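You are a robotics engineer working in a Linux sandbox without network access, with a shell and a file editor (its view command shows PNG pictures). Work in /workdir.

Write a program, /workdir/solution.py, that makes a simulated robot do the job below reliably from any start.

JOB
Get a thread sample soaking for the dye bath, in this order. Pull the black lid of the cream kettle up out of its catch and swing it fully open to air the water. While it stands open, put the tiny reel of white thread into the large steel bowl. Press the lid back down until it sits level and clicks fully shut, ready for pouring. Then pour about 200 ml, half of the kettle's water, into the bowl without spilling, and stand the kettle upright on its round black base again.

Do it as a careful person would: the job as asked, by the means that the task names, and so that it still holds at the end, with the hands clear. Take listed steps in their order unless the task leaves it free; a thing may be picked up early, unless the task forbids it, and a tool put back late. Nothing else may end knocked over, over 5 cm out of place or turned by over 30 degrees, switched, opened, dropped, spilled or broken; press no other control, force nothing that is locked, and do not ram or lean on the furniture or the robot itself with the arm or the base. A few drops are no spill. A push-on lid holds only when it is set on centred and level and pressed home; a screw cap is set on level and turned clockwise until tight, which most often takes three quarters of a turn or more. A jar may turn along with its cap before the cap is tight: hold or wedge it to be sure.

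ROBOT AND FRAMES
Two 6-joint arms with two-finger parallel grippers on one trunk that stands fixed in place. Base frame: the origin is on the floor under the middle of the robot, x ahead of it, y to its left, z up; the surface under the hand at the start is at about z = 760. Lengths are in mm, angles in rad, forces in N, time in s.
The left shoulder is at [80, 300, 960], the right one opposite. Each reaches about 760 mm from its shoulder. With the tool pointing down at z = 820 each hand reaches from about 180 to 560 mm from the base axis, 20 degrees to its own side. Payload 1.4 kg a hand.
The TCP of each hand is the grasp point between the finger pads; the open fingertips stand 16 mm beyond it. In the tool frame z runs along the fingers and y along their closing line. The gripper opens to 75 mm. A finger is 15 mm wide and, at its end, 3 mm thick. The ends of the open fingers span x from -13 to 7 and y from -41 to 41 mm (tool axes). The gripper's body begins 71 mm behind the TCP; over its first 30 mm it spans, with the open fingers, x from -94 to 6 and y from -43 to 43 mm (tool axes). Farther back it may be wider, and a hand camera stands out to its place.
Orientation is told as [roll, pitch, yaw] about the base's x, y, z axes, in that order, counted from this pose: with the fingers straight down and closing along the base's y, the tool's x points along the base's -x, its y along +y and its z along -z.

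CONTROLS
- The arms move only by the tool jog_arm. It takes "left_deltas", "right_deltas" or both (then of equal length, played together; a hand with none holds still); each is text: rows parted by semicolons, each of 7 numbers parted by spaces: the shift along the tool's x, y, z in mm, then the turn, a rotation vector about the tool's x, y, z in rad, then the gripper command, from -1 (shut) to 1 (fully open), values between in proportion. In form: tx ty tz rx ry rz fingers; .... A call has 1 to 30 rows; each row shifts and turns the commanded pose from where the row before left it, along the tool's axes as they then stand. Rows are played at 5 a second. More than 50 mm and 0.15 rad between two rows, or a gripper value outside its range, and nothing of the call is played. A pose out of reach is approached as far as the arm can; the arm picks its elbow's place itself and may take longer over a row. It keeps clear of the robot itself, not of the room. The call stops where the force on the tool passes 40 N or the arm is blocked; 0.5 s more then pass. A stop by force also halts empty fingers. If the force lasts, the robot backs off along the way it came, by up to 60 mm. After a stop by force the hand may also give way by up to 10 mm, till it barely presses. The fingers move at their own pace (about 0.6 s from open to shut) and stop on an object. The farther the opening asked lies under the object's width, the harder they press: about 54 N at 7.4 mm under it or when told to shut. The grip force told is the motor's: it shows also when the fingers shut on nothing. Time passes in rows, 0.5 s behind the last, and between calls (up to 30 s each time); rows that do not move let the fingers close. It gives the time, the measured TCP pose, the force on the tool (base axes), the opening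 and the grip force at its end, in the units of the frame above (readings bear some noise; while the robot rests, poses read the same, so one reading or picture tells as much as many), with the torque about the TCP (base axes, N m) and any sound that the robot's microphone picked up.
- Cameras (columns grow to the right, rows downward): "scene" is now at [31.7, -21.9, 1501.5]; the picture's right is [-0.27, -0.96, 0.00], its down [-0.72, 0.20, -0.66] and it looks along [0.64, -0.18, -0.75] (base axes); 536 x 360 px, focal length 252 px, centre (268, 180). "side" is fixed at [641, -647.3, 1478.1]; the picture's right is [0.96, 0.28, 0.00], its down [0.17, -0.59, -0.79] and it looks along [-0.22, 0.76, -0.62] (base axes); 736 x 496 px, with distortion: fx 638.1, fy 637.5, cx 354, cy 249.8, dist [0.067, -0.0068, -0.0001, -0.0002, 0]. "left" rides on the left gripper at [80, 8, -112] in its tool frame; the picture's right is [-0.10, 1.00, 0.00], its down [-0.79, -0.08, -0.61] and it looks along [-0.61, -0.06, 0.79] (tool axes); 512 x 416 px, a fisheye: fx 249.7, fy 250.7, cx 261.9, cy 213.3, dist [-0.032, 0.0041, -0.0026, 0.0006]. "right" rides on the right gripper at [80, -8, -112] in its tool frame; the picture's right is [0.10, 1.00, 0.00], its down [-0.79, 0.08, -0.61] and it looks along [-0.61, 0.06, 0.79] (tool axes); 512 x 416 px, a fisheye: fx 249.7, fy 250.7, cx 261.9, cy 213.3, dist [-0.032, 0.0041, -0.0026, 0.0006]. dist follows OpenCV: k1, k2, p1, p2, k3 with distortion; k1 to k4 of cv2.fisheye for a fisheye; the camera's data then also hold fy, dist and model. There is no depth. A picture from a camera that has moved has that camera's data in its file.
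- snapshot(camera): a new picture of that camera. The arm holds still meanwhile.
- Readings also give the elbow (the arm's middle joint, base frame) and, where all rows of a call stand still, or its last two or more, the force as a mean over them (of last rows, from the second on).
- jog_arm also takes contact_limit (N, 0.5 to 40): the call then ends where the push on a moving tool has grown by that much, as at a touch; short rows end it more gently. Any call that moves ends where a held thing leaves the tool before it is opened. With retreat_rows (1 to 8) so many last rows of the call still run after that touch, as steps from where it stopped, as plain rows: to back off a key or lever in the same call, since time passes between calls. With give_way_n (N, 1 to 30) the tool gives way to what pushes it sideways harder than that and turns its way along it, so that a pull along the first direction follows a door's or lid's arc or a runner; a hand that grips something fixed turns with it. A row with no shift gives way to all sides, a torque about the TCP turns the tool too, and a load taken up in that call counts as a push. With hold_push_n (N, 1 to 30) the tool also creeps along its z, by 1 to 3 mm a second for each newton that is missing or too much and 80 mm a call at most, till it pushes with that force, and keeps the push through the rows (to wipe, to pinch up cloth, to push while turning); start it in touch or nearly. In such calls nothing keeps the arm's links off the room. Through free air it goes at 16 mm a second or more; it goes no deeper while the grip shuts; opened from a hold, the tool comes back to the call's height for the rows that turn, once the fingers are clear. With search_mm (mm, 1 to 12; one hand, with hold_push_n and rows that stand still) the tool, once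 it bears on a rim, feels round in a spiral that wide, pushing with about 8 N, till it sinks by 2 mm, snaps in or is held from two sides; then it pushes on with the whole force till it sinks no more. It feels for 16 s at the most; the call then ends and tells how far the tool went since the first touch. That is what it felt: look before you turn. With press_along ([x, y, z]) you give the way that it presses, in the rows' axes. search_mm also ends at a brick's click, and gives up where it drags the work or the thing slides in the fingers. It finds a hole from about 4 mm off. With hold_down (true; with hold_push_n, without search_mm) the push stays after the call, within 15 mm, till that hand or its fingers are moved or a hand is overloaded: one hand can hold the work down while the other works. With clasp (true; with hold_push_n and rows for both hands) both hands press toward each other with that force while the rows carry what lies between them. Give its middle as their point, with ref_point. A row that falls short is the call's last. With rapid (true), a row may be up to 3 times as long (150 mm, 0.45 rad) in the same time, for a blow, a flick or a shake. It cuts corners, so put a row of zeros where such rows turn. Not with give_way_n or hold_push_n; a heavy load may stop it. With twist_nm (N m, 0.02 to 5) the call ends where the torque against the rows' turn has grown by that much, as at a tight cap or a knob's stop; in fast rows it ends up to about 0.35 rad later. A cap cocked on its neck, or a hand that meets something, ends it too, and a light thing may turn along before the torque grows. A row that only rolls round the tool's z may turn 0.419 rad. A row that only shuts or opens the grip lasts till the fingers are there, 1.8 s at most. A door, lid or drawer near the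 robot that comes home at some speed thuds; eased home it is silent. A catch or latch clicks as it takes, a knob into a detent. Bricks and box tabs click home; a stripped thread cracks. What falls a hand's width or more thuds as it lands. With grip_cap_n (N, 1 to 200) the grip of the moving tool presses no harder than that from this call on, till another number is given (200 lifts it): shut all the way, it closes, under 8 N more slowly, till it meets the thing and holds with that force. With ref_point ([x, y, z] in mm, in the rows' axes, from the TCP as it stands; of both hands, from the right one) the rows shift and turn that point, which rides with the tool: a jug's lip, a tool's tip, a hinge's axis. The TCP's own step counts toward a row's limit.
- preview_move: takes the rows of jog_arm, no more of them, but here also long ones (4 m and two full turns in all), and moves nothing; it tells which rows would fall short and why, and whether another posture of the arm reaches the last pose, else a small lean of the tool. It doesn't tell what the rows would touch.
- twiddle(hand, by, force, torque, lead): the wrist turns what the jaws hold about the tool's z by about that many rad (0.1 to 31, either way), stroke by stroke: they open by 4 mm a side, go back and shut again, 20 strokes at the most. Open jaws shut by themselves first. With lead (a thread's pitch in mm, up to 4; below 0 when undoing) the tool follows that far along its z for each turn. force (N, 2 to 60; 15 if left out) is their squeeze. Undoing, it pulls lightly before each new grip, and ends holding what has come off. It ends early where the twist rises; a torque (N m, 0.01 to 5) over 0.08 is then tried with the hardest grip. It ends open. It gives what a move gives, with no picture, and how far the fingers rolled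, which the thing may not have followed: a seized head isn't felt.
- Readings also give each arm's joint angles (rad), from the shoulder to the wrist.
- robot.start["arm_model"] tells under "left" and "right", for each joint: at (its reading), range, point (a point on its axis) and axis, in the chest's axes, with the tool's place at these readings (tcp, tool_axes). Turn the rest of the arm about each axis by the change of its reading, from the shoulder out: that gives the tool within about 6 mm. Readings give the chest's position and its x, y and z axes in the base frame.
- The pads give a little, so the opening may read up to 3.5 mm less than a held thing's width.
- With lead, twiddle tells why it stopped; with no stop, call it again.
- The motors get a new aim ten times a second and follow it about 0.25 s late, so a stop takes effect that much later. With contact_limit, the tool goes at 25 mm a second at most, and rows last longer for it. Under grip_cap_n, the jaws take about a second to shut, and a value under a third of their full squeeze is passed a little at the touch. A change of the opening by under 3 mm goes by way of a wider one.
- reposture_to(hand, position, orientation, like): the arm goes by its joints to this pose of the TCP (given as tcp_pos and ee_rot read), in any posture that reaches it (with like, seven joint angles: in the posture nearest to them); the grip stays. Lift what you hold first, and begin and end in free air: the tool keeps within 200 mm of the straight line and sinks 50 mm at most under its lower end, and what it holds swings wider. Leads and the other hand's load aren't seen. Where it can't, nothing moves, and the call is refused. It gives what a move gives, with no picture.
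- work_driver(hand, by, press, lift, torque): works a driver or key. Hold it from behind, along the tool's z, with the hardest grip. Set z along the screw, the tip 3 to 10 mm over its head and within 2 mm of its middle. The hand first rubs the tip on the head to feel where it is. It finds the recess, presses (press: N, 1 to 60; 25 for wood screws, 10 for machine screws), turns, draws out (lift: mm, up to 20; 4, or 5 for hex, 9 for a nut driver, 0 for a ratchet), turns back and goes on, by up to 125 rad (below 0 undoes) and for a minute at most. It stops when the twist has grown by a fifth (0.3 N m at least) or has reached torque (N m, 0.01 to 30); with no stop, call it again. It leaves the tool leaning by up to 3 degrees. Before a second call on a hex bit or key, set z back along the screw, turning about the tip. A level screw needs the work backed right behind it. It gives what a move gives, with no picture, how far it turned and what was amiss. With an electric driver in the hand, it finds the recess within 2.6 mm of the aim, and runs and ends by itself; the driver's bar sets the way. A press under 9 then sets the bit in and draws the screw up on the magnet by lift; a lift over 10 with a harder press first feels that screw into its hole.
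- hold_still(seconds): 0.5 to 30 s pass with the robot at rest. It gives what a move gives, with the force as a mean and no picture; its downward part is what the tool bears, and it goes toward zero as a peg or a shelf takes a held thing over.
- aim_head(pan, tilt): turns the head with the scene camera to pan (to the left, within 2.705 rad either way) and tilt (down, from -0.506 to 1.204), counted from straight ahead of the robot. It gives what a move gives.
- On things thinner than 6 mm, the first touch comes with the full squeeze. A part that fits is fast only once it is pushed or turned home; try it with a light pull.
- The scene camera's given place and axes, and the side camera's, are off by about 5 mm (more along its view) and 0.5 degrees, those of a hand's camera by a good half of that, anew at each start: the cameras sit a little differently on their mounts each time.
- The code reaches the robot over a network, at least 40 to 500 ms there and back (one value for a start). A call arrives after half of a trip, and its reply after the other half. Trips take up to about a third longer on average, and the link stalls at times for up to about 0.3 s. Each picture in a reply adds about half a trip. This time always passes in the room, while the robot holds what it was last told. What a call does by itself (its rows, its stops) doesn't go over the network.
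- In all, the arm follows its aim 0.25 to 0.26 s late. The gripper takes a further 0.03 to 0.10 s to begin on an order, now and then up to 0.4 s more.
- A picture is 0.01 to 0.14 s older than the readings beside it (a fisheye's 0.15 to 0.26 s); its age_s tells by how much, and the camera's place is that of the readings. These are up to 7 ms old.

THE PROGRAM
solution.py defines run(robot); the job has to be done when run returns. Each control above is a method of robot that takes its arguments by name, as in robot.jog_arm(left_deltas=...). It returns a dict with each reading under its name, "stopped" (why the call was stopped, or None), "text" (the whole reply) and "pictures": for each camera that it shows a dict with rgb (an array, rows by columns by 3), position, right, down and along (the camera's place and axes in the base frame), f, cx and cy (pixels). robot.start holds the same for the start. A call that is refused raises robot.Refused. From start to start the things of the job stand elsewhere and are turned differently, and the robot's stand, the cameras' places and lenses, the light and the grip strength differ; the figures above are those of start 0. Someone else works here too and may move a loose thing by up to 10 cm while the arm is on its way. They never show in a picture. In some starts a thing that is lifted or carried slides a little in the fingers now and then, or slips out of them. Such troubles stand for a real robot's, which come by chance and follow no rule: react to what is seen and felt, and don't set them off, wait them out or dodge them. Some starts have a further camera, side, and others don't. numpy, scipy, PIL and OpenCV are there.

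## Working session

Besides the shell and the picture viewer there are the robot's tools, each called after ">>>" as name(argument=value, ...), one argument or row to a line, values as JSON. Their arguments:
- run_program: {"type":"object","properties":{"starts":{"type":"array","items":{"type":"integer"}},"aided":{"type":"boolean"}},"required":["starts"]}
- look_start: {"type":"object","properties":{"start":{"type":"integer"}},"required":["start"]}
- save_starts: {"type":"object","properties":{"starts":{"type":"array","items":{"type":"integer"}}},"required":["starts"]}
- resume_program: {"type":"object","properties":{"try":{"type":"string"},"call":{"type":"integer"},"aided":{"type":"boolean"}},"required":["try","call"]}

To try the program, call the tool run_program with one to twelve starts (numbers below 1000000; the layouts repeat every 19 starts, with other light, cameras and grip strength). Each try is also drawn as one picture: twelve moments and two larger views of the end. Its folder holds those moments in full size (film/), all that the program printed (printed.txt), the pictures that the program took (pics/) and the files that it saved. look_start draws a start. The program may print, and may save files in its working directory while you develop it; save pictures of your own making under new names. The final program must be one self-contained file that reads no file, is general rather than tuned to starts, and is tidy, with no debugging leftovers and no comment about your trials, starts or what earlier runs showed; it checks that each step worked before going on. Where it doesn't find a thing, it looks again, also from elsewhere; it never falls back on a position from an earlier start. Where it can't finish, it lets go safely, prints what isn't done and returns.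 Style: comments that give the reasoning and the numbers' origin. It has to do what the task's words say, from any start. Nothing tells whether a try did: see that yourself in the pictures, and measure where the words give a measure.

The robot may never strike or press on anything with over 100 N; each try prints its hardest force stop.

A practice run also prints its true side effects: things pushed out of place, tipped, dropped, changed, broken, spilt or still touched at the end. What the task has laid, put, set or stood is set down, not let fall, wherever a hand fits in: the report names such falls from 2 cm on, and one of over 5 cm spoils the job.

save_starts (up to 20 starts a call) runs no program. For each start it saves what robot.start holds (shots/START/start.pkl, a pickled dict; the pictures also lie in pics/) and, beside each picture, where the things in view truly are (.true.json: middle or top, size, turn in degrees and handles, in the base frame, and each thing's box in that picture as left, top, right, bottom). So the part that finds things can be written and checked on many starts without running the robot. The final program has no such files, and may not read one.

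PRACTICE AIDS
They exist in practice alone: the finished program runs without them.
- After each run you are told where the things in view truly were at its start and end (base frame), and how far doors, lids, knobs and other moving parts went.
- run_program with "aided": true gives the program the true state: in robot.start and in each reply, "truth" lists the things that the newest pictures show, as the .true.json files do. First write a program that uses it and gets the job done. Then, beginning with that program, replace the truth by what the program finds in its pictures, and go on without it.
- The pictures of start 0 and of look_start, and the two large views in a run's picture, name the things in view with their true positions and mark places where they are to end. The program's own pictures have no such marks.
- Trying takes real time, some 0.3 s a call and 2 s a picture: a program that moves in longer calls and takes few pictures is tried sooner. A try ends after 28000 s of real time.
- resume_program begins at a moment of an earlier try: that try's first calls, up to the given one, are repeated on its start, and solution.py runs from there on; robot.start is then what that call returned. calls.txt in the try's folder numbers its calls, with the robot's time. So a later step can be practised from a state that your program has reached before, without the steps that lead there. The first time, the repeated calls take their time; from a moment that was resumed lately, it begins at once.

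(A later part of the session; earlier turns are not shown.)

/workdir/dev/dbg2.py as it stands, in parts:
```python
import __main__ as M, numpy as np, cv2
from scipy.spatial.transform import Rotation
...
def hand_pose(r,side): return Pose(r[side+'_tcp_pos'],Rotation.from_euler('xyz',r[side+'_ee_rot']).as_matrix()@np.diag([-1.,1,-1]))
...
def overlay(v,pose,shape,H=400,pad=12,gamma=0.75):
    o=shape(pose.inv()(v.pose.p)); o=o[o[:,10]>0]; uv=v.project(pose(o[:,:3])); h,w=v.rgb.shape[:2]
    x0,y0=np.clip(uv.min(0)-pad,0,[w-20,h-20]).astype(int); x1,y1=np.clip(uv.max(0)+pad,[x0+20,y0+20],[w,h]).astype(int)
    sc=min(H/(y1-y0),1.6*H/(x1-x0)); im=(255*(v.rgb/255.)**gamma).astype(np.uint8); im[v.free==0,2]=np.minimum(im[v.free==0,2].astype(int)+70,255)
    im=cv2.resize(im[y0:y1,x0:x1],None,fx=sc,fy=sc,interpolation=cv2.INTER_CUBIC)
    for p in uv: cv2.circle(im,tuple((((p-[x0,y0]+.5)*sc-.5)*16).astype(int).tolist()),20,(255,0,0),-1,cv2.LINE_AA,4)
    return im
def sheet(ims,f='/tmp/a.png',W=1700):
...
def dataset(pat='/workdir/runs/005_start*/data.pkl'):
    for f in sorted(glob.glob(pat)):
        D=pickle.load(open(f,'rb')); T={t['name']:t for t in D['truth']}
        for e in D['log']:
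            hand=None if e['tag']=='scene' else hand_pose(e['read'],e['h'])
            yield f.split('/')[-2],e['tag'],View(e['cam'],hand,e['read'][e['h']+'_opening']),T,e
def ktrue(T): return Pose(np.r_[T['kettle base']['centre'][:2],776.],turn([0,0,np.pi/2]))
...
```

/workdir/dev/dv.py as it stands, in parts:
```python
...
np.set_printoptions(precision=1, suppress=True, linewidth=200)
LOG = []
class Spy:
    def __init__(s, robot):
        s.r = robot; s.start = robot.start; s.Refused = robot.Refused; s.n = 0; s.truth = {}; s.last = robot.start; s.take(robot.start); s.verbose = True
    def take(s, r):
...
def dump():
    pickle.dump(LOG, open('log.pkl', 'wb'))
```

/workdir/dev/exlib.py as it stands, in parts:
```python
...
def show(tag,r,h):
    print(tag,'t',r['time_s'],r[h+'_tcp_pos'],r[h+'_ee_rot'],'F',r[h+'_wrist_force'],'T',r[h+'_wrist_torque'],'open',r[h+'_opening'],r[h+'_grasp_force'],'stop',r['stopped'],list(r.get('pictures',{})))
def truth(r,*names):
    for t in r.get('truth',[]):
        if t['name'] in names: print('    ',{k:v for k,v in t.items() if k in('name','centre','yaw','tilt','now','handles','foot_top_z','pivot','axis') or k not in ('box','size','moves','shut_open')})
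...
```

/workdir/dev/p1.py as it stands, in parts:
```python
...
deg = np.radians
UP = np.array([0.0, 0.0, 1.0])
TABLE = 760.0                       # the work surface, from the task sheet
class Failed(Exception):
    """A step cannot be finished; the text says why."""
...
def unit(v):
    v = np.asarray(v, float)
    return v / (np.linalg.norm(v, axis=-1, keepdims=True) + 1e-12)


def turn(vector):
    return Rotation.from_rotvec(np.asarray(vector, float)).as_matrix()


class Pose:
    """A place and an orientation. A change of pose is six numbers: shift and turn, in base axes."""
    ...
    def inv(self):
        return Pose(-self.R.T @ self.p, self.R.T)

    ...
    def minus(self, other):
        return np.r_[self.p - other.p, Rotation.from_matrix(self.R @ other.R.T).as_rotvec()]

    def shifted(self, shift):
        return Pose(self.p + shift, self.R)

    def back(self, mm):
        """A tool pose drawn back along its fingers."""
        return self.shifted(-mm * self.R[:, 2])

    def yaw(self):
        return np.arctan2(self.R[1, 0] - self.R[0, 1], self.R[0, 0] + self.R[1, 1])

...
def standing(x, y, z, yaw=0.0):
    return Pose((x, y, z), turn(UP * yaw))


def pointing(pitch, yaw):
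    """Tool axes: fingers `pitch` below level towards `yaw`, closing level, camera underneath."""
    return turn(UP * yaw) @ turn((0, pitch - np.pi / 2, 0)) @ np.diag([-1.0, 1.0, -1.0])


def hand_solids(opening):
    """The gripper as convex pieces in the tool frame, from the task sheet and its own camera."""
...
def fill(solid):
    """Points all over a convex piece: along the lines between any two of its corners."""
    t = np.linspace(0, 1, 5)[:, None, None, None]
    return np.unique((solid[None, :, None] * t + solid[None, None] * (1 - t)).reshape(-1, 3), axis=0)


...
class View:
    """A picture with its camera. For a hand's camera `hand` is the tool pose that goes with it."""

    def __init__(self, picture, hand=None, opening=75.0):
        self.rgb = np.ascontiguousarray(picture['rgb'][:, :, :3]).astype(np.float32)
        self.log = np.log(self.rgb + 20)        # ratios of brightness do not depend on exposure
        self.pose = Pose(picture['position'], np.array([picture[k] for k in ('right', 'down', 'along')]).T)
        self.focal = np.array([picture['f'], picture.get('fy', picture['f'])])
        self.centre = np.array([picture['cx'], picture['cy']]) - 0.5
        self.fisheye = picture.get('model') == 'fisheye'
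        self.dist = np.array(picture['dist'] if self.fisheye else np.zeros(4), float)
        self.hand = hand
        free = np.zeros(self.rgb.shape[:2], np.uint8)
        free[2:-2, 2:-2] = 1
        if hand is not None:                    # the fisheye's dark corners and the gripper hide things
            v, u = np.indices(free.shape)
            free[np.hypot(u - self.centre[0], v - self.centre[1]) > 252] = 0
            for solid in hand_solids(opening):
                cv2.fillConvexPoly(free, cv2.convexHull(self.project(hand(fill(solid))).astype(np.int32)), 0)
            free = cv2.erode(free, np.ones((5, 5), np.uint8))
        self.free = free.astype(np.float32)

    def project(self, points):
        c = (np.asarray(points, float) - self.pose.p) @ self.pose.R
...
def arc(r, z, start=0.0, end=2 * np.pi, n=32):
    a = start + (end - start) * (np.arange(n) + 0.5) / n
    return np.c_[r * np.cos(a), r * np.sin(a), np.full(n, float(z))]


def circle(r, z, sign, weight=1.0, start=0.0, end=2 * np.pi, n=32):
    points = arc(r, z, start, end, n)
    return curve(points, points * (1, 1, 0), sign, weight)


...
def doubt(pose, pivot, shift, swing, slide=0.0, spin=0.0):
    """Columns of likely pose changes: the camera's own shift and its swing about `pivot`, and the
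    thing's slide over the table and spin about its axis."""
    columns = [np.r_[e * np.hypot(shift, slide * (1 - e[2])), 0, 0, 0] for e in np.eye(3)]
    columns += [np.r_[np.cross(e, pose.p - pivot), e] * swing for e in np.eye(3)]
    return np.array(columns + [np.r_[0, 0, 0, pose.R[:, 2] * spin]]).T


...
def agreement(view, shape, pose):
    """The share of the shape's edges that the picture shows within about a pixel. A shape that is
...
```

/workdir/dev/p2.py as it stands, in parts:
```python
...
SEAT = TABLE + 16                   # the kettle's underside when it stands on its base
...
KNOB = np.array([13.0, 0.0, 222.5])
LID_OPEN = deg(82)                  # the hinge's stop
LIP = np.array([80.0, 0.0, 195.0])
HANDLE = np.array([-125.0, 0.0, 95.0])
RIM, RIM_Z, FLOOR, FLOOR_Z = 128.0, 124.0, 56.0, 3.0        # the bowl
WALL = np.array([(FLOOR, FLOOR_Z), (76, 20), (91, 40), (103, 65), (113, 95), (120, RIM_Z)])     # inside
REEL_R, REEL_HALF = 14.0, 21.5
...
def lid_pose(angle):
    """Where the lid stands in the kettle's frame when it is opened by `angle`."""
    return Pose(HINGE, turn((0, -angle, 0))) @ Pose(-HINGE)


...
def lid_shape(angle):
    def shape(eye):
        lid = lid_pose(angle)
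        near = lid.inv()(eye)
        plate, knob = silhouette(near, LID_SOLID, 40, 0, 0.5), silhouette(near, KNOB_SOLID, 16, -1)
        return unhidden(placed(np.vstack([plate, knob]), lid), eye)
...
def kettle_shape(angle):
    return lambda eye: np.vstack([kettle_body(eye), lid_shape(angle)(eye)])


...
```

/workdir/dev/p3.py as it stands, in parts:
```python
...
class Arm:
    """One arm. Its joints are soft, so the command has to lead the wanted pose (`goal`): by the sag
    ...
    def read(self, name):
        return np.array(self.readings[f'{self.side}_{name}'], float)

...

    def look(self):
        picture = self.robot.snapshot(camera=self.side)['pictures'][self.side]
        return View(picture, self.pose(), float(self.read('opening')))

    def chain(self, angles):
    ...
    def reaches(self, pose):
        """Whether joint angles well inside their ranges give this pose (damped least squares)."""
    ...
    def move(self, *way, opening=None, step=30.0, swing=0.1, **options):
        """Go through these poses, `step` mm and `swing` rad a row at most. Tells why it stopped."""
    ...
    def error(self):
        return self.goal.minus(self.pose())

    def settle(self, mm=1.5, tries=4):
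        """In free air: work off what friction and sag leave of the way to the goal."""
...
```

```bash
cd /workdir/dev; python3 - <<'EOF'
s=open('p1.py').read()
s=s.replace('''    def __init__(self, picture, hand=None, opening=75.0):''','''    def __init__(self, picture, hand=None, opening=75.0, correction=Pose()):''')
s=s.replace('''        self.free = free.astype(np.float32)
''','''        self.free = free.astype(np.float32)
        self.pose = correction @ self.pose
''')
s=s.replace("        self.hand = hand\n","        self.pivot = self.pose.p if hand is None else correction(hand.p)\n")
s=s.replace('''    def yaw(self):''','''    def upright(self, about=(0, 0, 0)):
        """The same without its lean; the point `about` of the thing stays where it is."""
        R = turn(UP * self.yaw())
        return Pose(self(about) - R @ about, R)

    def yaw(self):''')
open('p1.py','w').write(s)
s=open('p3.py').read()
s=s.replace('''    def look(self):
        picture = self.robot.snapshot(camera=self.side)['pictures'][self.side]
        return View(picture, self.pose(), float(self.read('opening')))
''','''    def look(self, correction=Pose()):
        picture = self.robot.snapshot(camera=self.side)['pictures'][self.side]
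        return View(picture, self.pose(), float(self.read('opening')), correction)
''')
s+='''
    def grip(self, thinnest, thickest):
        """Shut the fingers, and tell whether they hold something of this width."""
        self.move(opening=0)
        self.goal, self.lead = self.pose(), self.command.minus(self.pose())
        return thinnest <= self.read('opening') <= thickest
'''
open('p3.py','w').write(s)
EOF
cat > p4.py <<'EOF'

# ------------------------------------------------------------------ where a hand can go

CAMERA = [[(x, y, z) for x, z in ((71, -119), (102, -123), (89, -105), (85, -136)) for y in (-4, 21)],
          [(x, y, z) for x in (-10, 80) for y in (0, 12) for z in (-116, -128)]]        # the left one and its stalk
HAND = np.vstack([fill(np.array(solid, float)) for solid in hand_solids(56) + CAMERA])


def clearance(tool, bowl, kettle):
    """The gap between the left hand, outside the bowl, and the bowl, the kettle or the table."""
    points = tool(HAND)
    r, z = np.hypot(*(points - bowl.p)[:, :2].T), points[:, 2] - TABLE
    wall = np.interp(z, WALL[:, 1], WALL[:, 0]) + np.where(z > RIM_Z - 15, 8, 3)
    to_bowl = np.hypot(np.maximum(r - wall, 0), np.maximum(z - RIM_Z, 0))
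    to_kettle = np.hypot(*(points - kettle.p)[:, :2].T) - 120           # its switch stands out that far
    return min(to_bowl.min(), to_kettle.min(), z[HAND[:, 2] < -30].min())


def heading(arm, point):
    """The way in which an arm stretches out to a point."""
    way = point - (60, 300 if arm.side == 'left' else -300, 0)
    return np.arctan2(way[1], way[0])


def pouring(tilt, bowl, yaw):
    """The kettle tilted over the bowl: the lip half-way in, and so high that the flank passes
    25 mm over the rim."""
    height = np.interp(tilt, deg([0, 20, 30, 45, 60, 75, 90]), [225, 205, 155, 86, 51, 29, 20])
    R = turn(UP * yaw) @ turn((0, tilt, 0))
    return Pose(standing(*bowl.p, yaw)((-RIM / 2, 0, RIM_Z + height)) - R @ LIP, R)


def tilt_of(kettle):
    return np.arctan2(-kettle.R[2, 0], kettle.R[2, 2])


# ------------------------------------------------------------------ the job

SURE = 0.55                         # agreement above which a fit is believed
HALF_POURED = deg(76)
MIDDLE = np.array([0.0, 0.0, 100.0])


class Job:
    def __init__(self, robot):
        self.robot = robot
        readings = dict(robot.start)
        self.left, self.right = Arm(robot, 'left', readings), Arm(robot, 'right', readings)

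    def park(self, arm):
        out = 1 if arm.side == 'left' else -1
        arm.move(arm.goal.shifted(UP * max(0, 1020 - arm.goal.p[2])),
                 Pose((340, out * 450, 1030), pointing(deg(80), 0)), step=40, swing=0.13)

    def home_in(self, arm, shape, thing, aims, width, spin=0.1):
        """Look at a thing from ever nearer. The hand lies up to 2 cm and 6 degrees from its readings,
        so the thing is placed anew in the readings' own terms: None if it isn't there."""
        for i, aim in enumerate(aims):
            arm.move(aim(thing))
            arm.settle(4, 2)
            view, far = arm.look(), i == 0
            thing, score = fit(view, shape, thing, doubt(thing, view.pivot, 11 if far else 5, deg(4 if far else 2), 5, spin), width)
            if score < SURE:
                return None
        return thing

    # ---- the lid

    def take_knob(self, angle):
        """Grip the knob from the robot's side, along the hinge, so that the wrist need only roll."""
        def at_knob(pitch, back):
            return lambda kettle: kettle @ lid_pose(angle) @ Pose(KNOB, pointing(deg(pitch), deg(-80))).back(back)

        arm = self.right
        for _ in range(4):
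            arm.opening = 50
            kettle = self.home_in(arm, kettle_shape(angle), self.kettle, [at_knob(35, 130), at_knob(30, 55)], 9)
            if kettle is not None:
                arm.move(at_knob(30, 3)(kettle), step=12)
                arm.settle()
                if arm.grip(17, 26):
                    return kettle
                arm.move(arm.goal, arm.goal.back(130), opening=50)
            self.park(arm)
            self.find_kettle(angle)
        raise Failed('could not grip the knob of the lid')

    def swing_lid(self, kettle, start, end):
        hold = (kettle @ lid_pose(start)).inv() @ self.right.goal
        self.right.move(*[kettle @ lid_pose(a) @ hold for a in np.linspace(start, end, 25)[1:]])

    def leave_knob(self, kettle):
        """Let go, draw back and measure how far the lid stands open."""
        arm = self.right
        arm.move(opening=50)
        arm.move(arm.goal.back(110), step=15)
        view = arm.look()
        kettle, _ = fit(view, kettle_body, kettle, doubt(kettle, view.pivot, 6, deg(3), 3, 0.1), 9)
        angles = deg(np.arange(0, 92, 1.0))
        return angles[np.argmax([agreement(view, lid_shape(a), kettle) for a in angles])]

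    def open_lid(self):
        kettle = self.take_knob(0)
        self.swing_lid(kettle, 0, LID_OPEN + deg(4))    # the wrist trails by some 3 degrees
        angle = self.leave_knob(kettle)
        note('lid angle', np.degrees(angle))

    def shut_lid(self):
        arm = self.right
        kettle = self.take_knob(LID_OPEN)
        arm.heard = ''
        self.swing_lid(kettle, LID_OPEN, deg(-1))
        for _ in range(10):
            arm.move(arm.goal.shifted(-4 * UP))
            if 'click' in arm.heard:
                break
        note('click', 'click' in arm.heard, _)
        arm.move(arm.pose())
        angle = self.leave_knob(kettle)
        note('lid angle', np.degrees(angle))

    # ---- the reel

    def reel_grasp(self, reel):
        """The steepest way down to the reel that keeps the hand off the bowl and the kettle."""
        arm, choices = self.left, []
        for pitch in (80, 65, 50):
            for swing in (0, -30, 30, -60, 60, -90, 90):
                R = pointing(deg(pitch), heading(arm, reel.p) + deg(swing))
                tool = Pose(reel.p + 10 * UP, R)
                gap = min(clearance(tool.back(b), self.bowl, self.kettle) for b in (0, 40, 80, 130))
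                choices.append((min(gap, 30) + pitch / 10 - abs(swing) / 20, tool))
        for _, tool in sorted(choices, key=lambda choice: -choice[0]):
            if arm.reaches(tool) and arm.reaches(tool.back(140)):
                return tool.R
        raise Failed('the reel is out of reach')

    def take_reel(self):
        arm = self.left
        reel = self.find_reel()
        R = self.reel_grasp(reel)
        def at_reel(back):
            return lambda thing: Pose(thing.p + 10 * UP, R).back(back)
        arm.opening = 56
        arm.move(Pose(np.r_[at_reel(140)(reel).p[:2], 1000], R), step=40, swing=0.13)
        reel = self.home_in(arm, reel_shape, reel, [at_reel(140), at_reel(55)], 5, 0)
        if reel is None:
            return None
        arm.move(at_reel(0)(reel), step=12)
        arm.settle()
        if not arm.grip(20, 31):
            arm.move(arm.goal, arm.goal.back(80), opening=56)
            return None
        hold = arm.pose().inv() @ reel
        arm.move(arm.goal.back(80), step=15)
        arm.move(Pose(np.r_[arm.goal.p[:2], 1000], R))
        return hold

    def lower_reel(self, hold):
        arm = self.left
        yaw = heading(arm, self.bowl.p)
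        ends = hold(np.vstack([arc(REEL_R, -REEL_HALF), arc(REEL_R, REEL_HALF)]))
        for pitch in range(72, 45, -2):
            R = pointing(deg(pitch), yaw) @ turn(UP * deg(100))
            spot = turn(UP * yaw) @ (np.interp(pitch, (60, 72), (40, 28)), 27, FLOOR_Z - ((ends - hold.p) @ R[2]).min() + 1)
            over = turn(UP * yaw) @ (-40, 0, 130)
            def down(bowl):
                return Pose(bowl(spot @ bowl.R if False else turn(-UP * bowl.yaw()) @ spot) - R @ hold.p, R)
            if arm.reaches(down(self.bowl)) and arm.reaches(down(self.bowl).shifted(over)):
                break
        note('place pitch', pitch)
        arm.move(down(self.bowl).shifted(over * 1.5), swing=0.12)
        bowl = self.home_in(arm, bowl_shape, self.bowl, [lambda b: down(b).shifted(over * 1.4), lambda b: down(b).shifted(over * 0.8)], 9, 0)
        arm.move(down(bowl).shifted(over * 0.1), step=15)
        arm.settle(2, 2)
        arm.move(down(bowl), step=6)
        note('down', arm)
        arm.move(opening=42)
        arm.move(arm.goal.shifted(over * 1.2), step=15)
        arm.look()

    def put_reel(self):
        hold = self.take_reel()
        self.lower_reel(hold)
        self.park(self.left)

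    # ---- the pour

    def post_watcher(self):
        """Stand the left hand's camera where it sees the kettle from the side all the way, and level
        its pictures by the kettle and the bowl, which stand at known heights."""
        arm = self.left
        place = self.bowl.p + (-240, 10, 0)
        way = 0.55 * self.kettle.p + 0.45 * self.bowl.p - place
        post = Pose(np.r_[place[:2], 1025], pointing(deg(19), np.arctan2(way[1], way[0]) + deg(5)))
        note('post', post.p, arm.reaches(post))
        arm.move(post, opening=75, step=40, swing=0.13)
        view = arm.look()
        kettle, s1 = fit(view, kettle_shape(0), self.kettle, doubt(self.kettle, view.pivot, 11, deg(4), 5, 0.1), 9)
        bowl, s2 = fit(view, bowl_shape, self.bowl, doubt(self.bowl, view.pivot, 11, deg(4), 5), 9)
        rim, span = bowl(UP * RIM_Z), bowl(UP * RIM_Z) - kettle(MIDDLE)
        up = unit(kettle.R[:, 2] + bowl.R[:, 2])
        up = unit(up + span * (TABLE + RIM_Z - SEAT - MIDDLE[2] - up @ span) / (span @ span))
        self.level = Pose(self.bowl(UP * RIM_Z), turn(np.cross(up, UP))) @ Pose(-rim)
        note('levelled', (self.level @ kettle), (self.level @ bowl))
        self.kettle, self.bowl = (self.level @ kettle).upright(MIDDLE), (self.level @ bowl).upright(UP * RIM_Z)

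    def watch(self):
        """Where the held kettle truly is, and with that how it now hangs in the hand."""
        view, guess = self.left.look(self.level), self.right.pose() @ self.hold
        spread = np.c_[doubt(guess, guess(HANDLE), 4, deg(2.5)), doubt(guess, guess(MIDDLE), 2, deg(1))]
        kettle, score = fit(view, kettle_shape(0), guess, spread, 9)
        if score > SURE:
            self.hold = self.right.pose().inv() @ kettle
        note('watch', score, kettle, np.degrees(tilt_of(kettle)), self.right)
        return self.right.pose() @ self.hold

    def carry(self, *way, step=12, swing=0.05):
        arm = self.right
        arm.lead += 0.7 * arm.error()
        stopped = arm.move(*[kettle @ self.hold.inv() for kettle in way], step=step, swing=swing)
        return self.watch()

    def take_kettle(self):
        def at_handle(back):
            return lambda kettle: kettle @ Pose(HANDLE, pointing(deg(10), deg(-90))).back(back)
        arm = self.right
        arm.opening = 55
        kettle = self.home_in(arm, kettle_shape(0), self.kettle, [at_handle(120), at_handle(45)], 9)
        arm.move(at_handle(-10)(kettle), step=10)
        arm.settle()
        ok = arm.grip(17, 26)
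        note('handle', ok, arm)
        arm.look()
        self.hold = arm.pose().inv() @ self.kettle
        self.watch()
        arm.balance = self.hold((-8, 0, 70))
        for weight in (2.5, 5, 7, 8.5, 10):
            arm.weight = weight
            arm.move(step=8, swing=0.03)
            self.watch()
        for height in (8, 20, 40, 80, 140):
            self.carry(self.kettle.shifted(UP * height))

    def pour(self):
        yaw = self.kettle.yaw()
        self.carry(pouring(0, self.bowl, yaw))
        for tilt in (10, 20, 30, 38, 45, 52, 58, 62, 66, 69, 72, 74, 76, 76):
            self.carry(pouring(deg(tilt), self.bowl, yaw))
        self.robot.hold_still(seconds=4)
        self.watch()
        self.right.weight = 8
        for tilt in (68, 58, 45, 30, 15, 0):
            self.carry(pouring(deg(tilt), self.bowl, yaw))

    def stand_kettle(self):
        arm = self.right
        for height in (140, 80, 40, 25, 15, 8, 2):
            self.carry(self.kettle.shifted(UP * height))
        for weight in (6, 4, 2, 0):
            arm.weight = weight
            arm.move(step=8, swing=0.03)
            self.watch()
        arm.move(opening=55)
        arm.move(arm.goal.back(120), step=15)
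        self.left.look(self.level)

    def run(self):
        for arm in (self.right, self.left):
            arm.move(arm.goal.shifted((-40, 0, 130)))
            self.park(arm)
        self.robot.aim_head(pan=0.05, tilt=0.9)
        self.find_kettle(0)
        self.find_bowl()
        self.open_lid()
        self.put_reel()
        self.shut_lid()
        self.post_watcher()
        self.take_kettle()
        self.pour()
        self.stand_kettle()
EOF
cat >> dv.py <<'EOF'
SPY = [None]
def fmt(x):
    if isinstance(x, Pose): return f'<{x.p} {np.degrees(Rotation.from_matrix(x.R).as_euler("xyz"))}>'
    if isinstance(x, Arm):
        e = x.error(); l = x.command.minus(x.pose())
        return f'[{x.side} {x.pose().p} err {e[:3]} {np.degrees(e[3:])} lag {l[:3]} {np.degrees(l[3:])} F {x.read("wrist_force")} op {x.read("opening")}]'
    if isinstance(x, (float, np.floating)): return f'{x:.2f}'
    return str(x)
def note(*a):
    r = SPY[0]
    print(f'#{r.n} t={r.last["time_s"]:.0f}', *[fmt(x) for x in a])
    if a[0] == 'watch' and 'kettle' in r.truth:
        print('          true', {k: r.truth['kettle'].get(k) for k in ('centre', 'tilt', 'yaw')}, r.truth['kettle lid']['pivot'], r.truth['kettle lid']['centre'])
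_fit = fit
def fit(view, shape, guess, spread, width):
    pose, score = _fit(view, shape, guess, spread, width)
    name = shape.__qualname__.split('.')[0]
    if LOG:
        LOG[-1]['fits'].append(dict(name=name, guess=(guess.p, guess.R), pose=(pose.p, pose.R), score=score, spread=spread, width=width, view=(view.pose.p, view.pose.R),
            angle=shape.__closure__[0].cell_contents if shape.__closure__ else None))
        d = pose.minus(guess)
        if QUIET[0] is False: print(f'      fit #{SPY[0].n}', name, round(score, 2), d[:3], np.degrees(d[3:]))
    return pose, score
QUIET = [False]
EOF
cat > aid.py <<'EOF'

class Aided(Job):
    def find_kettle(self, angle):
        self.robot.snapshot(camera='scene'); self.kettle = standing(*self.robot.truth['kettle base']['centre'][:2], SEAT, np.pi / 2)
    def find_bowl(self):
        self.bowl = standing(*self.robot.truth['dye bowl']['centre'][:2], TABLE)
    def find_reel(self):
        self.robot.snapshot(camera='scene'); return Pose(self.robot.truth['thread spool']['centre'])
def run(robot):
    SPY[0] = robot = Spy(robot)
    try:
        Aided(robot).run()
    finally:
        dump(); print('\n' * 3000)
EOF
cat > mk2.sh <<'EOF'
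#!/bin/bash
cd /workdir/dev; cat p1.py p2.py p3.py p4.py dv.py "$@" > ../solution.py
EOF
./mk2.sh aid.py
```

```text
(no output)
```

>>> run_program(
  starts=[0],
  aided=true,
)

```text
start 0: the program crashed; ended at 60 s after 38 calls; force stops 0; side effects: thread spool is still touched; picture: runs/008_start0/film.png
truly, at the start (base frame, mm): kettle lid middle [561.0, -143.0, 975.0], turned to -0.0 degrees (shut 0.0, open 82.0); thread spool middle [393.0, 220.0, 781.0], turned -48.0 degrees; dye bowl middle [580.0, 120.0, 822.0], turned -90.0 degrees; kettle middle [560.0, -171.0, 874.0], turned -90.0 degrees; kettle switch middle [463.0, -195.0, 798.0], turned to 0.0 degrees (shut 0.0, open 14.0); kettle plug middle [540.0, -380.0, 781.0], turned -90.0 degrees; kettle base cord middle [569.0, -268.0, 769.0]; kettle base middle [560.0, -140.0, 771.0], turned -90.0 degrees; ball winder core middle [740.0, -180.0, 807.0], turned -90.0 degrees; ball winder core middle [800.0, -260.0, 807.0], turned -90.0 degrees; ball winder crank middle [660.0, -620.0, 823.0], turned to 0.0 degrees (shut 0.0, open 360.0); taut yarn hank middle [676.0, 600.0, 813.0], turned -90.0 degrees
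truly, at the end (base frame, mm): kettle lid middle [563.0, -196.0, 1032.0], turned to 81.9 degrees (shut 0.0, open 82.0); thread spool middle [574.0, 145.0, 897.0], turned -149.0 degrees; dye bowl middle [580.0, 120.0, 822.0], turned -90.0 degrees; kettle middle [561.0, -174.0, 874.0], turned -88.0 degrees; kettle base top [560.0, -140.0, 777.0], turned 0.0 degrees; kettle switch middle [466.0, -202.0, 798.0], turned to 0.0 degrees (shut 0.0, open 14.0); kettle plug middle [540.0, -380.0, 781.0], turned -90.0 degrees; kettle base cord middle [569.0, -268.0, 769.0]; empty spool middle [820.0, 40.0, 811.0], turned -90.0 degrees; empty spool middle [800.0, -40.0, 811.0], turned -90.0 degrees; kettle base middle [560.0, -140.0, 771.0], turned -90.0 degrees; ball winder core middle [740.0, -180.0, 807.0], turned -90.0 degrees; full spool middle [870.0, -110.0, 811.0], turned -90.0 degrees; ball winder core middle [800.0, -260.0, 807.0], turned -90.0 degrees; ball winder crank middle [660.0, -620.0, 823.0], turned to 0.0 degrees (shut 0.0, open 360.0)
truly, parts that move: kettle lid turns from 0 (shut) to 82 (open) degrees: -0 at the start, -0 to 82 on the way, 81.9 at the end; kettle switch turns from 0 (shut) to 14 (open) degrees: 0 at the start, 0 to 0 on the way, 0 at the end; ball winder crank turns from 0 (shut) to 360 (open) degrees: 0 at the start, 0 to 0 on the way, 0 at the end





























































































































































































































































































































































































































































































































































































































































































































































































































































































































































































































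



































































































































































































































































































































































































































































































































































































































Traceback (most recent call last):
  File "solution.py", line 851, in run
    Aided(robot).run()
    ~~~~~~~~~~~~~~~~^^
  File "solution.py", line 781, in run
    self.put_reel()
    ~~~~~~~~~~~~~^^
  File "solution.py", line 689, in put_reel
    self.lower_reel(hold)
    ~~~~~~~~~~~~~~~^^^^^^
  File "solution.py", line 679, in lower_reel
    arm.move(down(bowl).shifted(over * 0.1), step=15)
             ~~~~^^^^^^
  File "solution.py", line 673, in down
    return Pose(bowl(spot @ bowl.R if False else turn(-UP * bowl.yaw()) @ spot) - R @ hold.p, R)
                                                            ^^^^^^^^
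AttributeError: 'NoneType' object has no attribute 'yaw'
```

```bash
cd /workdir/dev; python3 - <<'EOF'
s=open('dv.py').read()
s=s.replace("LOG = []\n","LOG = []\nNOTES = []\ndef say(*a): NOTES.append(' '.join(str(x) for x in a))\n")
s=s.replace("print(","say(")
s=s.replace("    pickle.dump(LOG, open('log.pkl', 'wb'))","    pickle.dump(LOG, open('log.pkl', 'wb')); open('notes.txt', 'w').write('\\n'.join(NOTES) + '\\n')")
open('dv.py','w').write(s)
s=open('aid.py').read().replace("; print('\\n' * 3000)","")
open('aid.py','w').write(s)
EOF
cat > show.py <<'EOF'
#!/usr/bin/env python3
# show.py run n[:gamma] ... [--full] [--H=400]: the pictures of these calls with their fits
import sys
exec(open('/workdir/dev/p1.py').read()+open('/workdir/dev/p2.py').read())
from dbg2 import *
def logview(e):
    if e['camera'] in('left','right'): v=View(e['cam'],hand_pose(e['read'],e['camera']),e['read'][e['camera']+'_opening'])
    else: v=View(e['cam'])
    return v
def shape_of(f):
    s=globals()[f['name']]
    return s(f['angle']) if f['angle'] is not None else s
def load(run):
    return pickle.load(open(sorted(glob.glob(f'/workdir/runs/{run}*/log.pkl'))[0],'rb'))
if __name__=='__main__':
    args=[a for a in sys.argv[1:] if not a.startswith('--')]; full='--full' in sys.argv; raw='--raw' in sys.argv
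    H=int(([a[4:] for a in sys.argv if a.startswith('--H=')] or [400])[0]); ims=[]
    for a in args:
        if not a.isdigit() or a.startswith('0'): L={e['n']:e for e in load(a)}; continue
        e=L[int(a)]; v=logview(e)
        if full or not e['fits']:
            sc=H/v.rgb.shape[0]; im=cv2.resize((255*(v.rgb/255)**.75).astype(np.uint8),None,fx=sc,fy=sc,interpolation=cv2.INTER_CUBIC)
            for f in ([] if raw else e['fits']):
                v.pose=Pose(*f['view']); P=Pose(*f['pose']); o=shape_of(f)(P.inv()(v.pose.p))
                for p in v.project(P(o[:,:3])): cv2.circle(im,tuple((((p+.5)*sc-.5)*16).astype(int).tolist()),16,(255,0,0),-1,cv2.LINE_AA,4)
            if e['camera']!='scene': im=np.ascontiguousarray(im[::-1,::-1])
            cv2.putText(im,a,(4,16),0,.55,(255,255,0),2); ims.append(im)
        else:
            for f in e['fits']:
                v.pose=Pose(*f['view']); im=overlay(v,Pose(*f['pose']),shape_of(f),H,pad=20)
                if e['camera']!='scene': im=np.ascontiguousarray(im[::-1,::-1])
                cv2.putText(im,f"{a} {f['score']:.2f}",(4,16),0,.55,(255,255,0),2); ims.append(im)
    sheet(ims)
EOF
chmod +x show.py; grep -v '^$' ../runs/008_start0/printed.txt | head -20 | cut -c1-200; python3 -c "
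import pickle
print([(e['n'],e['camera']) for e in pickle.load(open('/workdir/runs/008_start0/log.pkl','rb'))])"
```

```text
      fit #9 kettle_shape 0.87 [-6.1 -2.2 -4.9] [-1.2  0.8  2.5]
      fit #11 kettle_shape 0.83 [ 3.3 -3.7 -0.2] [-0.3 -0.  -0.5]
      fit #18 kettle_body 0.85 [ 2.2 -5.5 -2.9] [-0.9 -0.8  0.6]
#18 t=31 lid angle 80.00
      fit #22 reel_shape 0.87 [ -1.3  -2.2 -12.6] [ 0.   3.2 -0.1]
      fit #24 reel_shape 0.82 [3.5 0.9 2.6] [-1.  -3.2  0.2]
#32 t=51 place pitch 72
      fit #36 bowl_shape 0.71 [-11.2   2.7  -3.7] [-1.   1.9  0.1]
      fit #38 bowl_shape 0.54 [ 2.7 -0.5  1.1] [-0.4  1.7  0.1]
Traceback (most recent call last):
  File "solution.py", line 851, in run
    Aided(robot).run()
    ~~~~~~~~~~~~~~~~^^
  File "solution.py", line 781, in run
    self.put_reel()
    ~~~~~~~~~~~~~^^
[(6, 'scene'), (9, 'right'), (11, 'right'), (18, 'right'), (19, 'scene'), (22, 'left'), (24, 'left'), (36, 'left'), (38, 'left')]
```

```bash
cd /workdir/dev; ./show.py 008 11 18 22 24 36 38 --full --H=420
```

```text
(no output)
```

View /tmp/a.png

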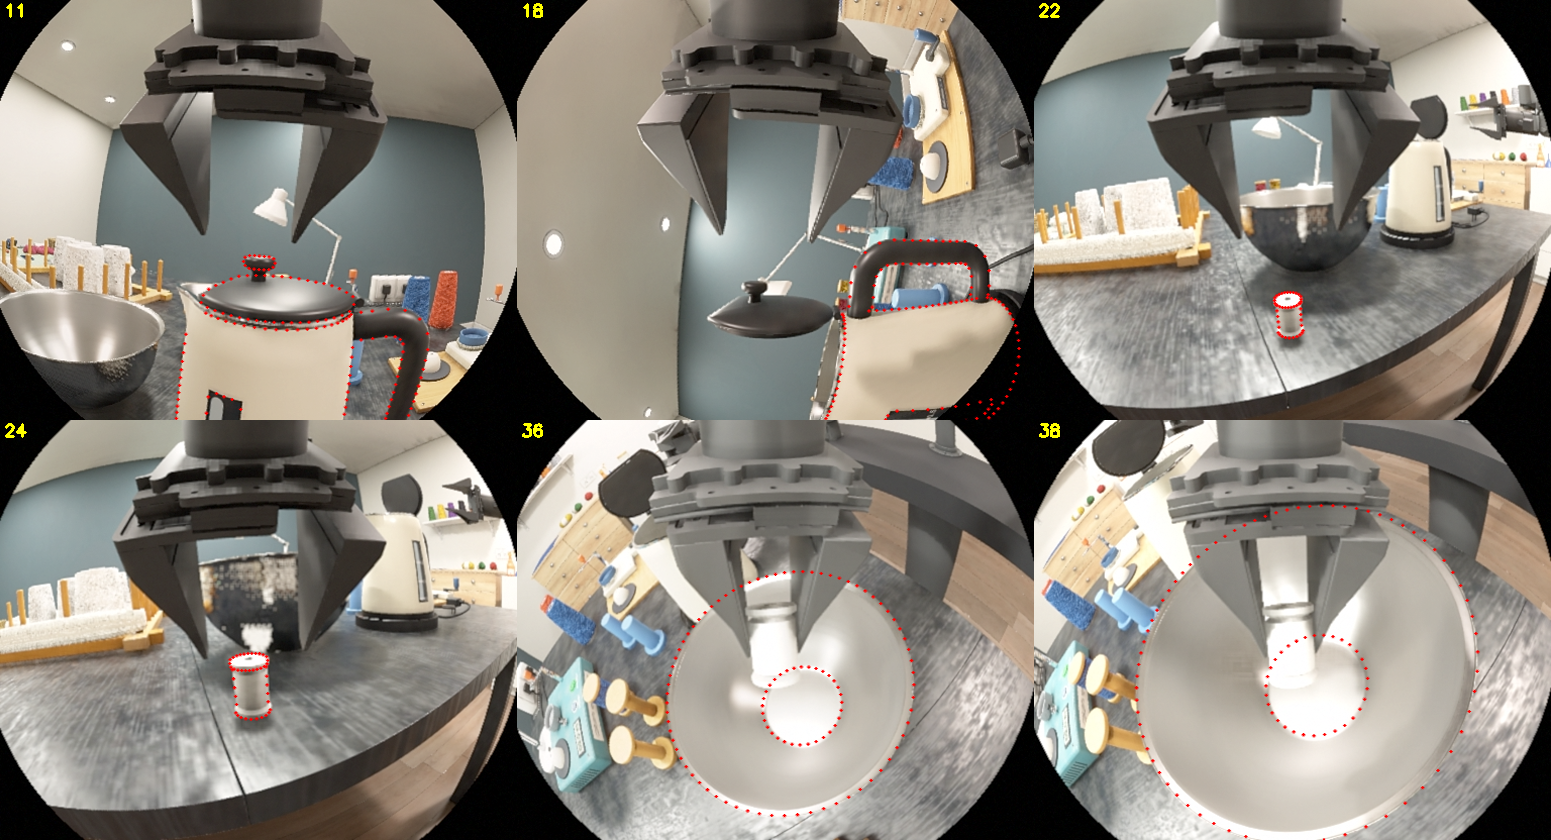

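```bash
cd /workdir/dev; python3 - <<'EOF'
s=open('p4.py').read()
s=s.replace("SURE = 0.55 ","SURE = 0.45 ")
s=s.replace("bowl(spot @ bowl.R if False else turn(-UP * bowl.yaw()) @ spot)","bowl(turn(-UP * bowl.yaw()) @ spot)")
s=s.replace("[lambda b: down(b).shifted(over * 1.4), lambda b: down(b).shifted(over * 0.8)]","[lambda b: down(b).shifted(over * 1.5), lambda b: down(b).shifted(over * 1.0)]")
open('p4.py','w').write(s)
EOF
./mk2.sh aid.py
```

```text
(no output)
```

>>> run_program(
  starts=[0],
  aided=true,
)

```text
start 0: the program ran to its end; ended at 253 s after 164 calls; force stops 0; side effects: none; picture: runs/009_start0/film.png
truly, at the start (base frame, mm): kettle lid middle [561.0, -143.0, 975.0], turned to -0.0 degrees (shut 0.0, open 82.0); thread spool middle [393.0, 220.0, 781.0], turned -48.0 degrees; dye bowl middle [580.0, 120.0, 822.0], turned -90.0 degrees; kettle middle [560.0, -171.0, 874.0], turned -90.0 degrees; kettle switch middle [463.0, -195.0, 798.0], turned to 0.0 degrees (shut 0.0, open 14.0); kettle plug middle [540.0, -380.0, 781.0], turned -90.0 degrees; kettle base cord middle [569.0, -268.0, 769.0]; kettle base middle [560.0, -140.0, 771.0], turned -90.0 degrees; ball winder core middle [740.0, -180.0, 807.0], turned -90.0 degrees; ball winder core middle [800.0, -260.0, 807.0], turned -90.0 degrees; ball winder crank middle [660.0, -620.0, 823.0], turned to 0.0 degrees (shut 0.0, open 360.0); taut yarn hank middle [676.0, 600.0, 813.0], turned -90.0 degrees
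truly, at the end (base frame, mm): kettle lid middle [564.0, -129.0, 979.0], turned to -0.0 degrees (shut 0.0, open 82.0); thread spool middle [611.0, 113.0, 778.0], turned 128.0 degrees; dye bowl middle [586.0, 146.0, 822.0], turned -83.0 degrees; kettle middle [563.0, -163.0, 880.0], turned -87.0 degrees; kettle base top [565.0, -115.0, 777.0], turned -3.0 degrees; kettle base cord middle [575.0, -253.0, 769.0]; kettle switch middle [467.0, -196.0, 807.0], turned to 0.0 degrees (shut 0.0, open 14.0); kettle plug middle [546.0, -376.0, 781.0], turned -95.0 degrees; kettle base middle [565.0, -115.0, 771.0], turned -93.0 degrees; ball winder core middle [740.0, -180.0, 807.0], turned -90.0 degrees; ball winder core middle [800.0, -260.0, 807.0], turned -90.0 degrees; empty spool middle [800.0, -40.0, 811.0], turned -90.0 degrees; ball winder crank middle [660.0, -620.0, 823.0], turned to 0.0 degrees (shut 0.0, open 360.0); full spool middle [870.0, -110.0, 811.0], turned -90.0 degrees; ball winder chuck middle [810.0, -548.0, 811.0], turned to 0.0 degrees (shut 0.0, open 360.0); empty spool middle [820.0, 40.0, 811.0], turned -90.0 degrees
truly, parts that move: kettle lid turns from 0 (shut) to 82 (open) degrees: -0 at the start, -0 to 82 on the way, -0 at the end; kettle switch turns from 0 (shut) to 14 (open) degrees: 0 at the start, 0 to 0 on the way, 0 at the end; ball winder crank turns from 0 (shut) to 360 (open) degrees: 0 at the start, 0 to 0 on the way, 0 at the end; ball winder chuck turns from 0 (shut) to 360 (open) degrees: 0 at the start, 0 to 0 on the way, 0 at the end
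```

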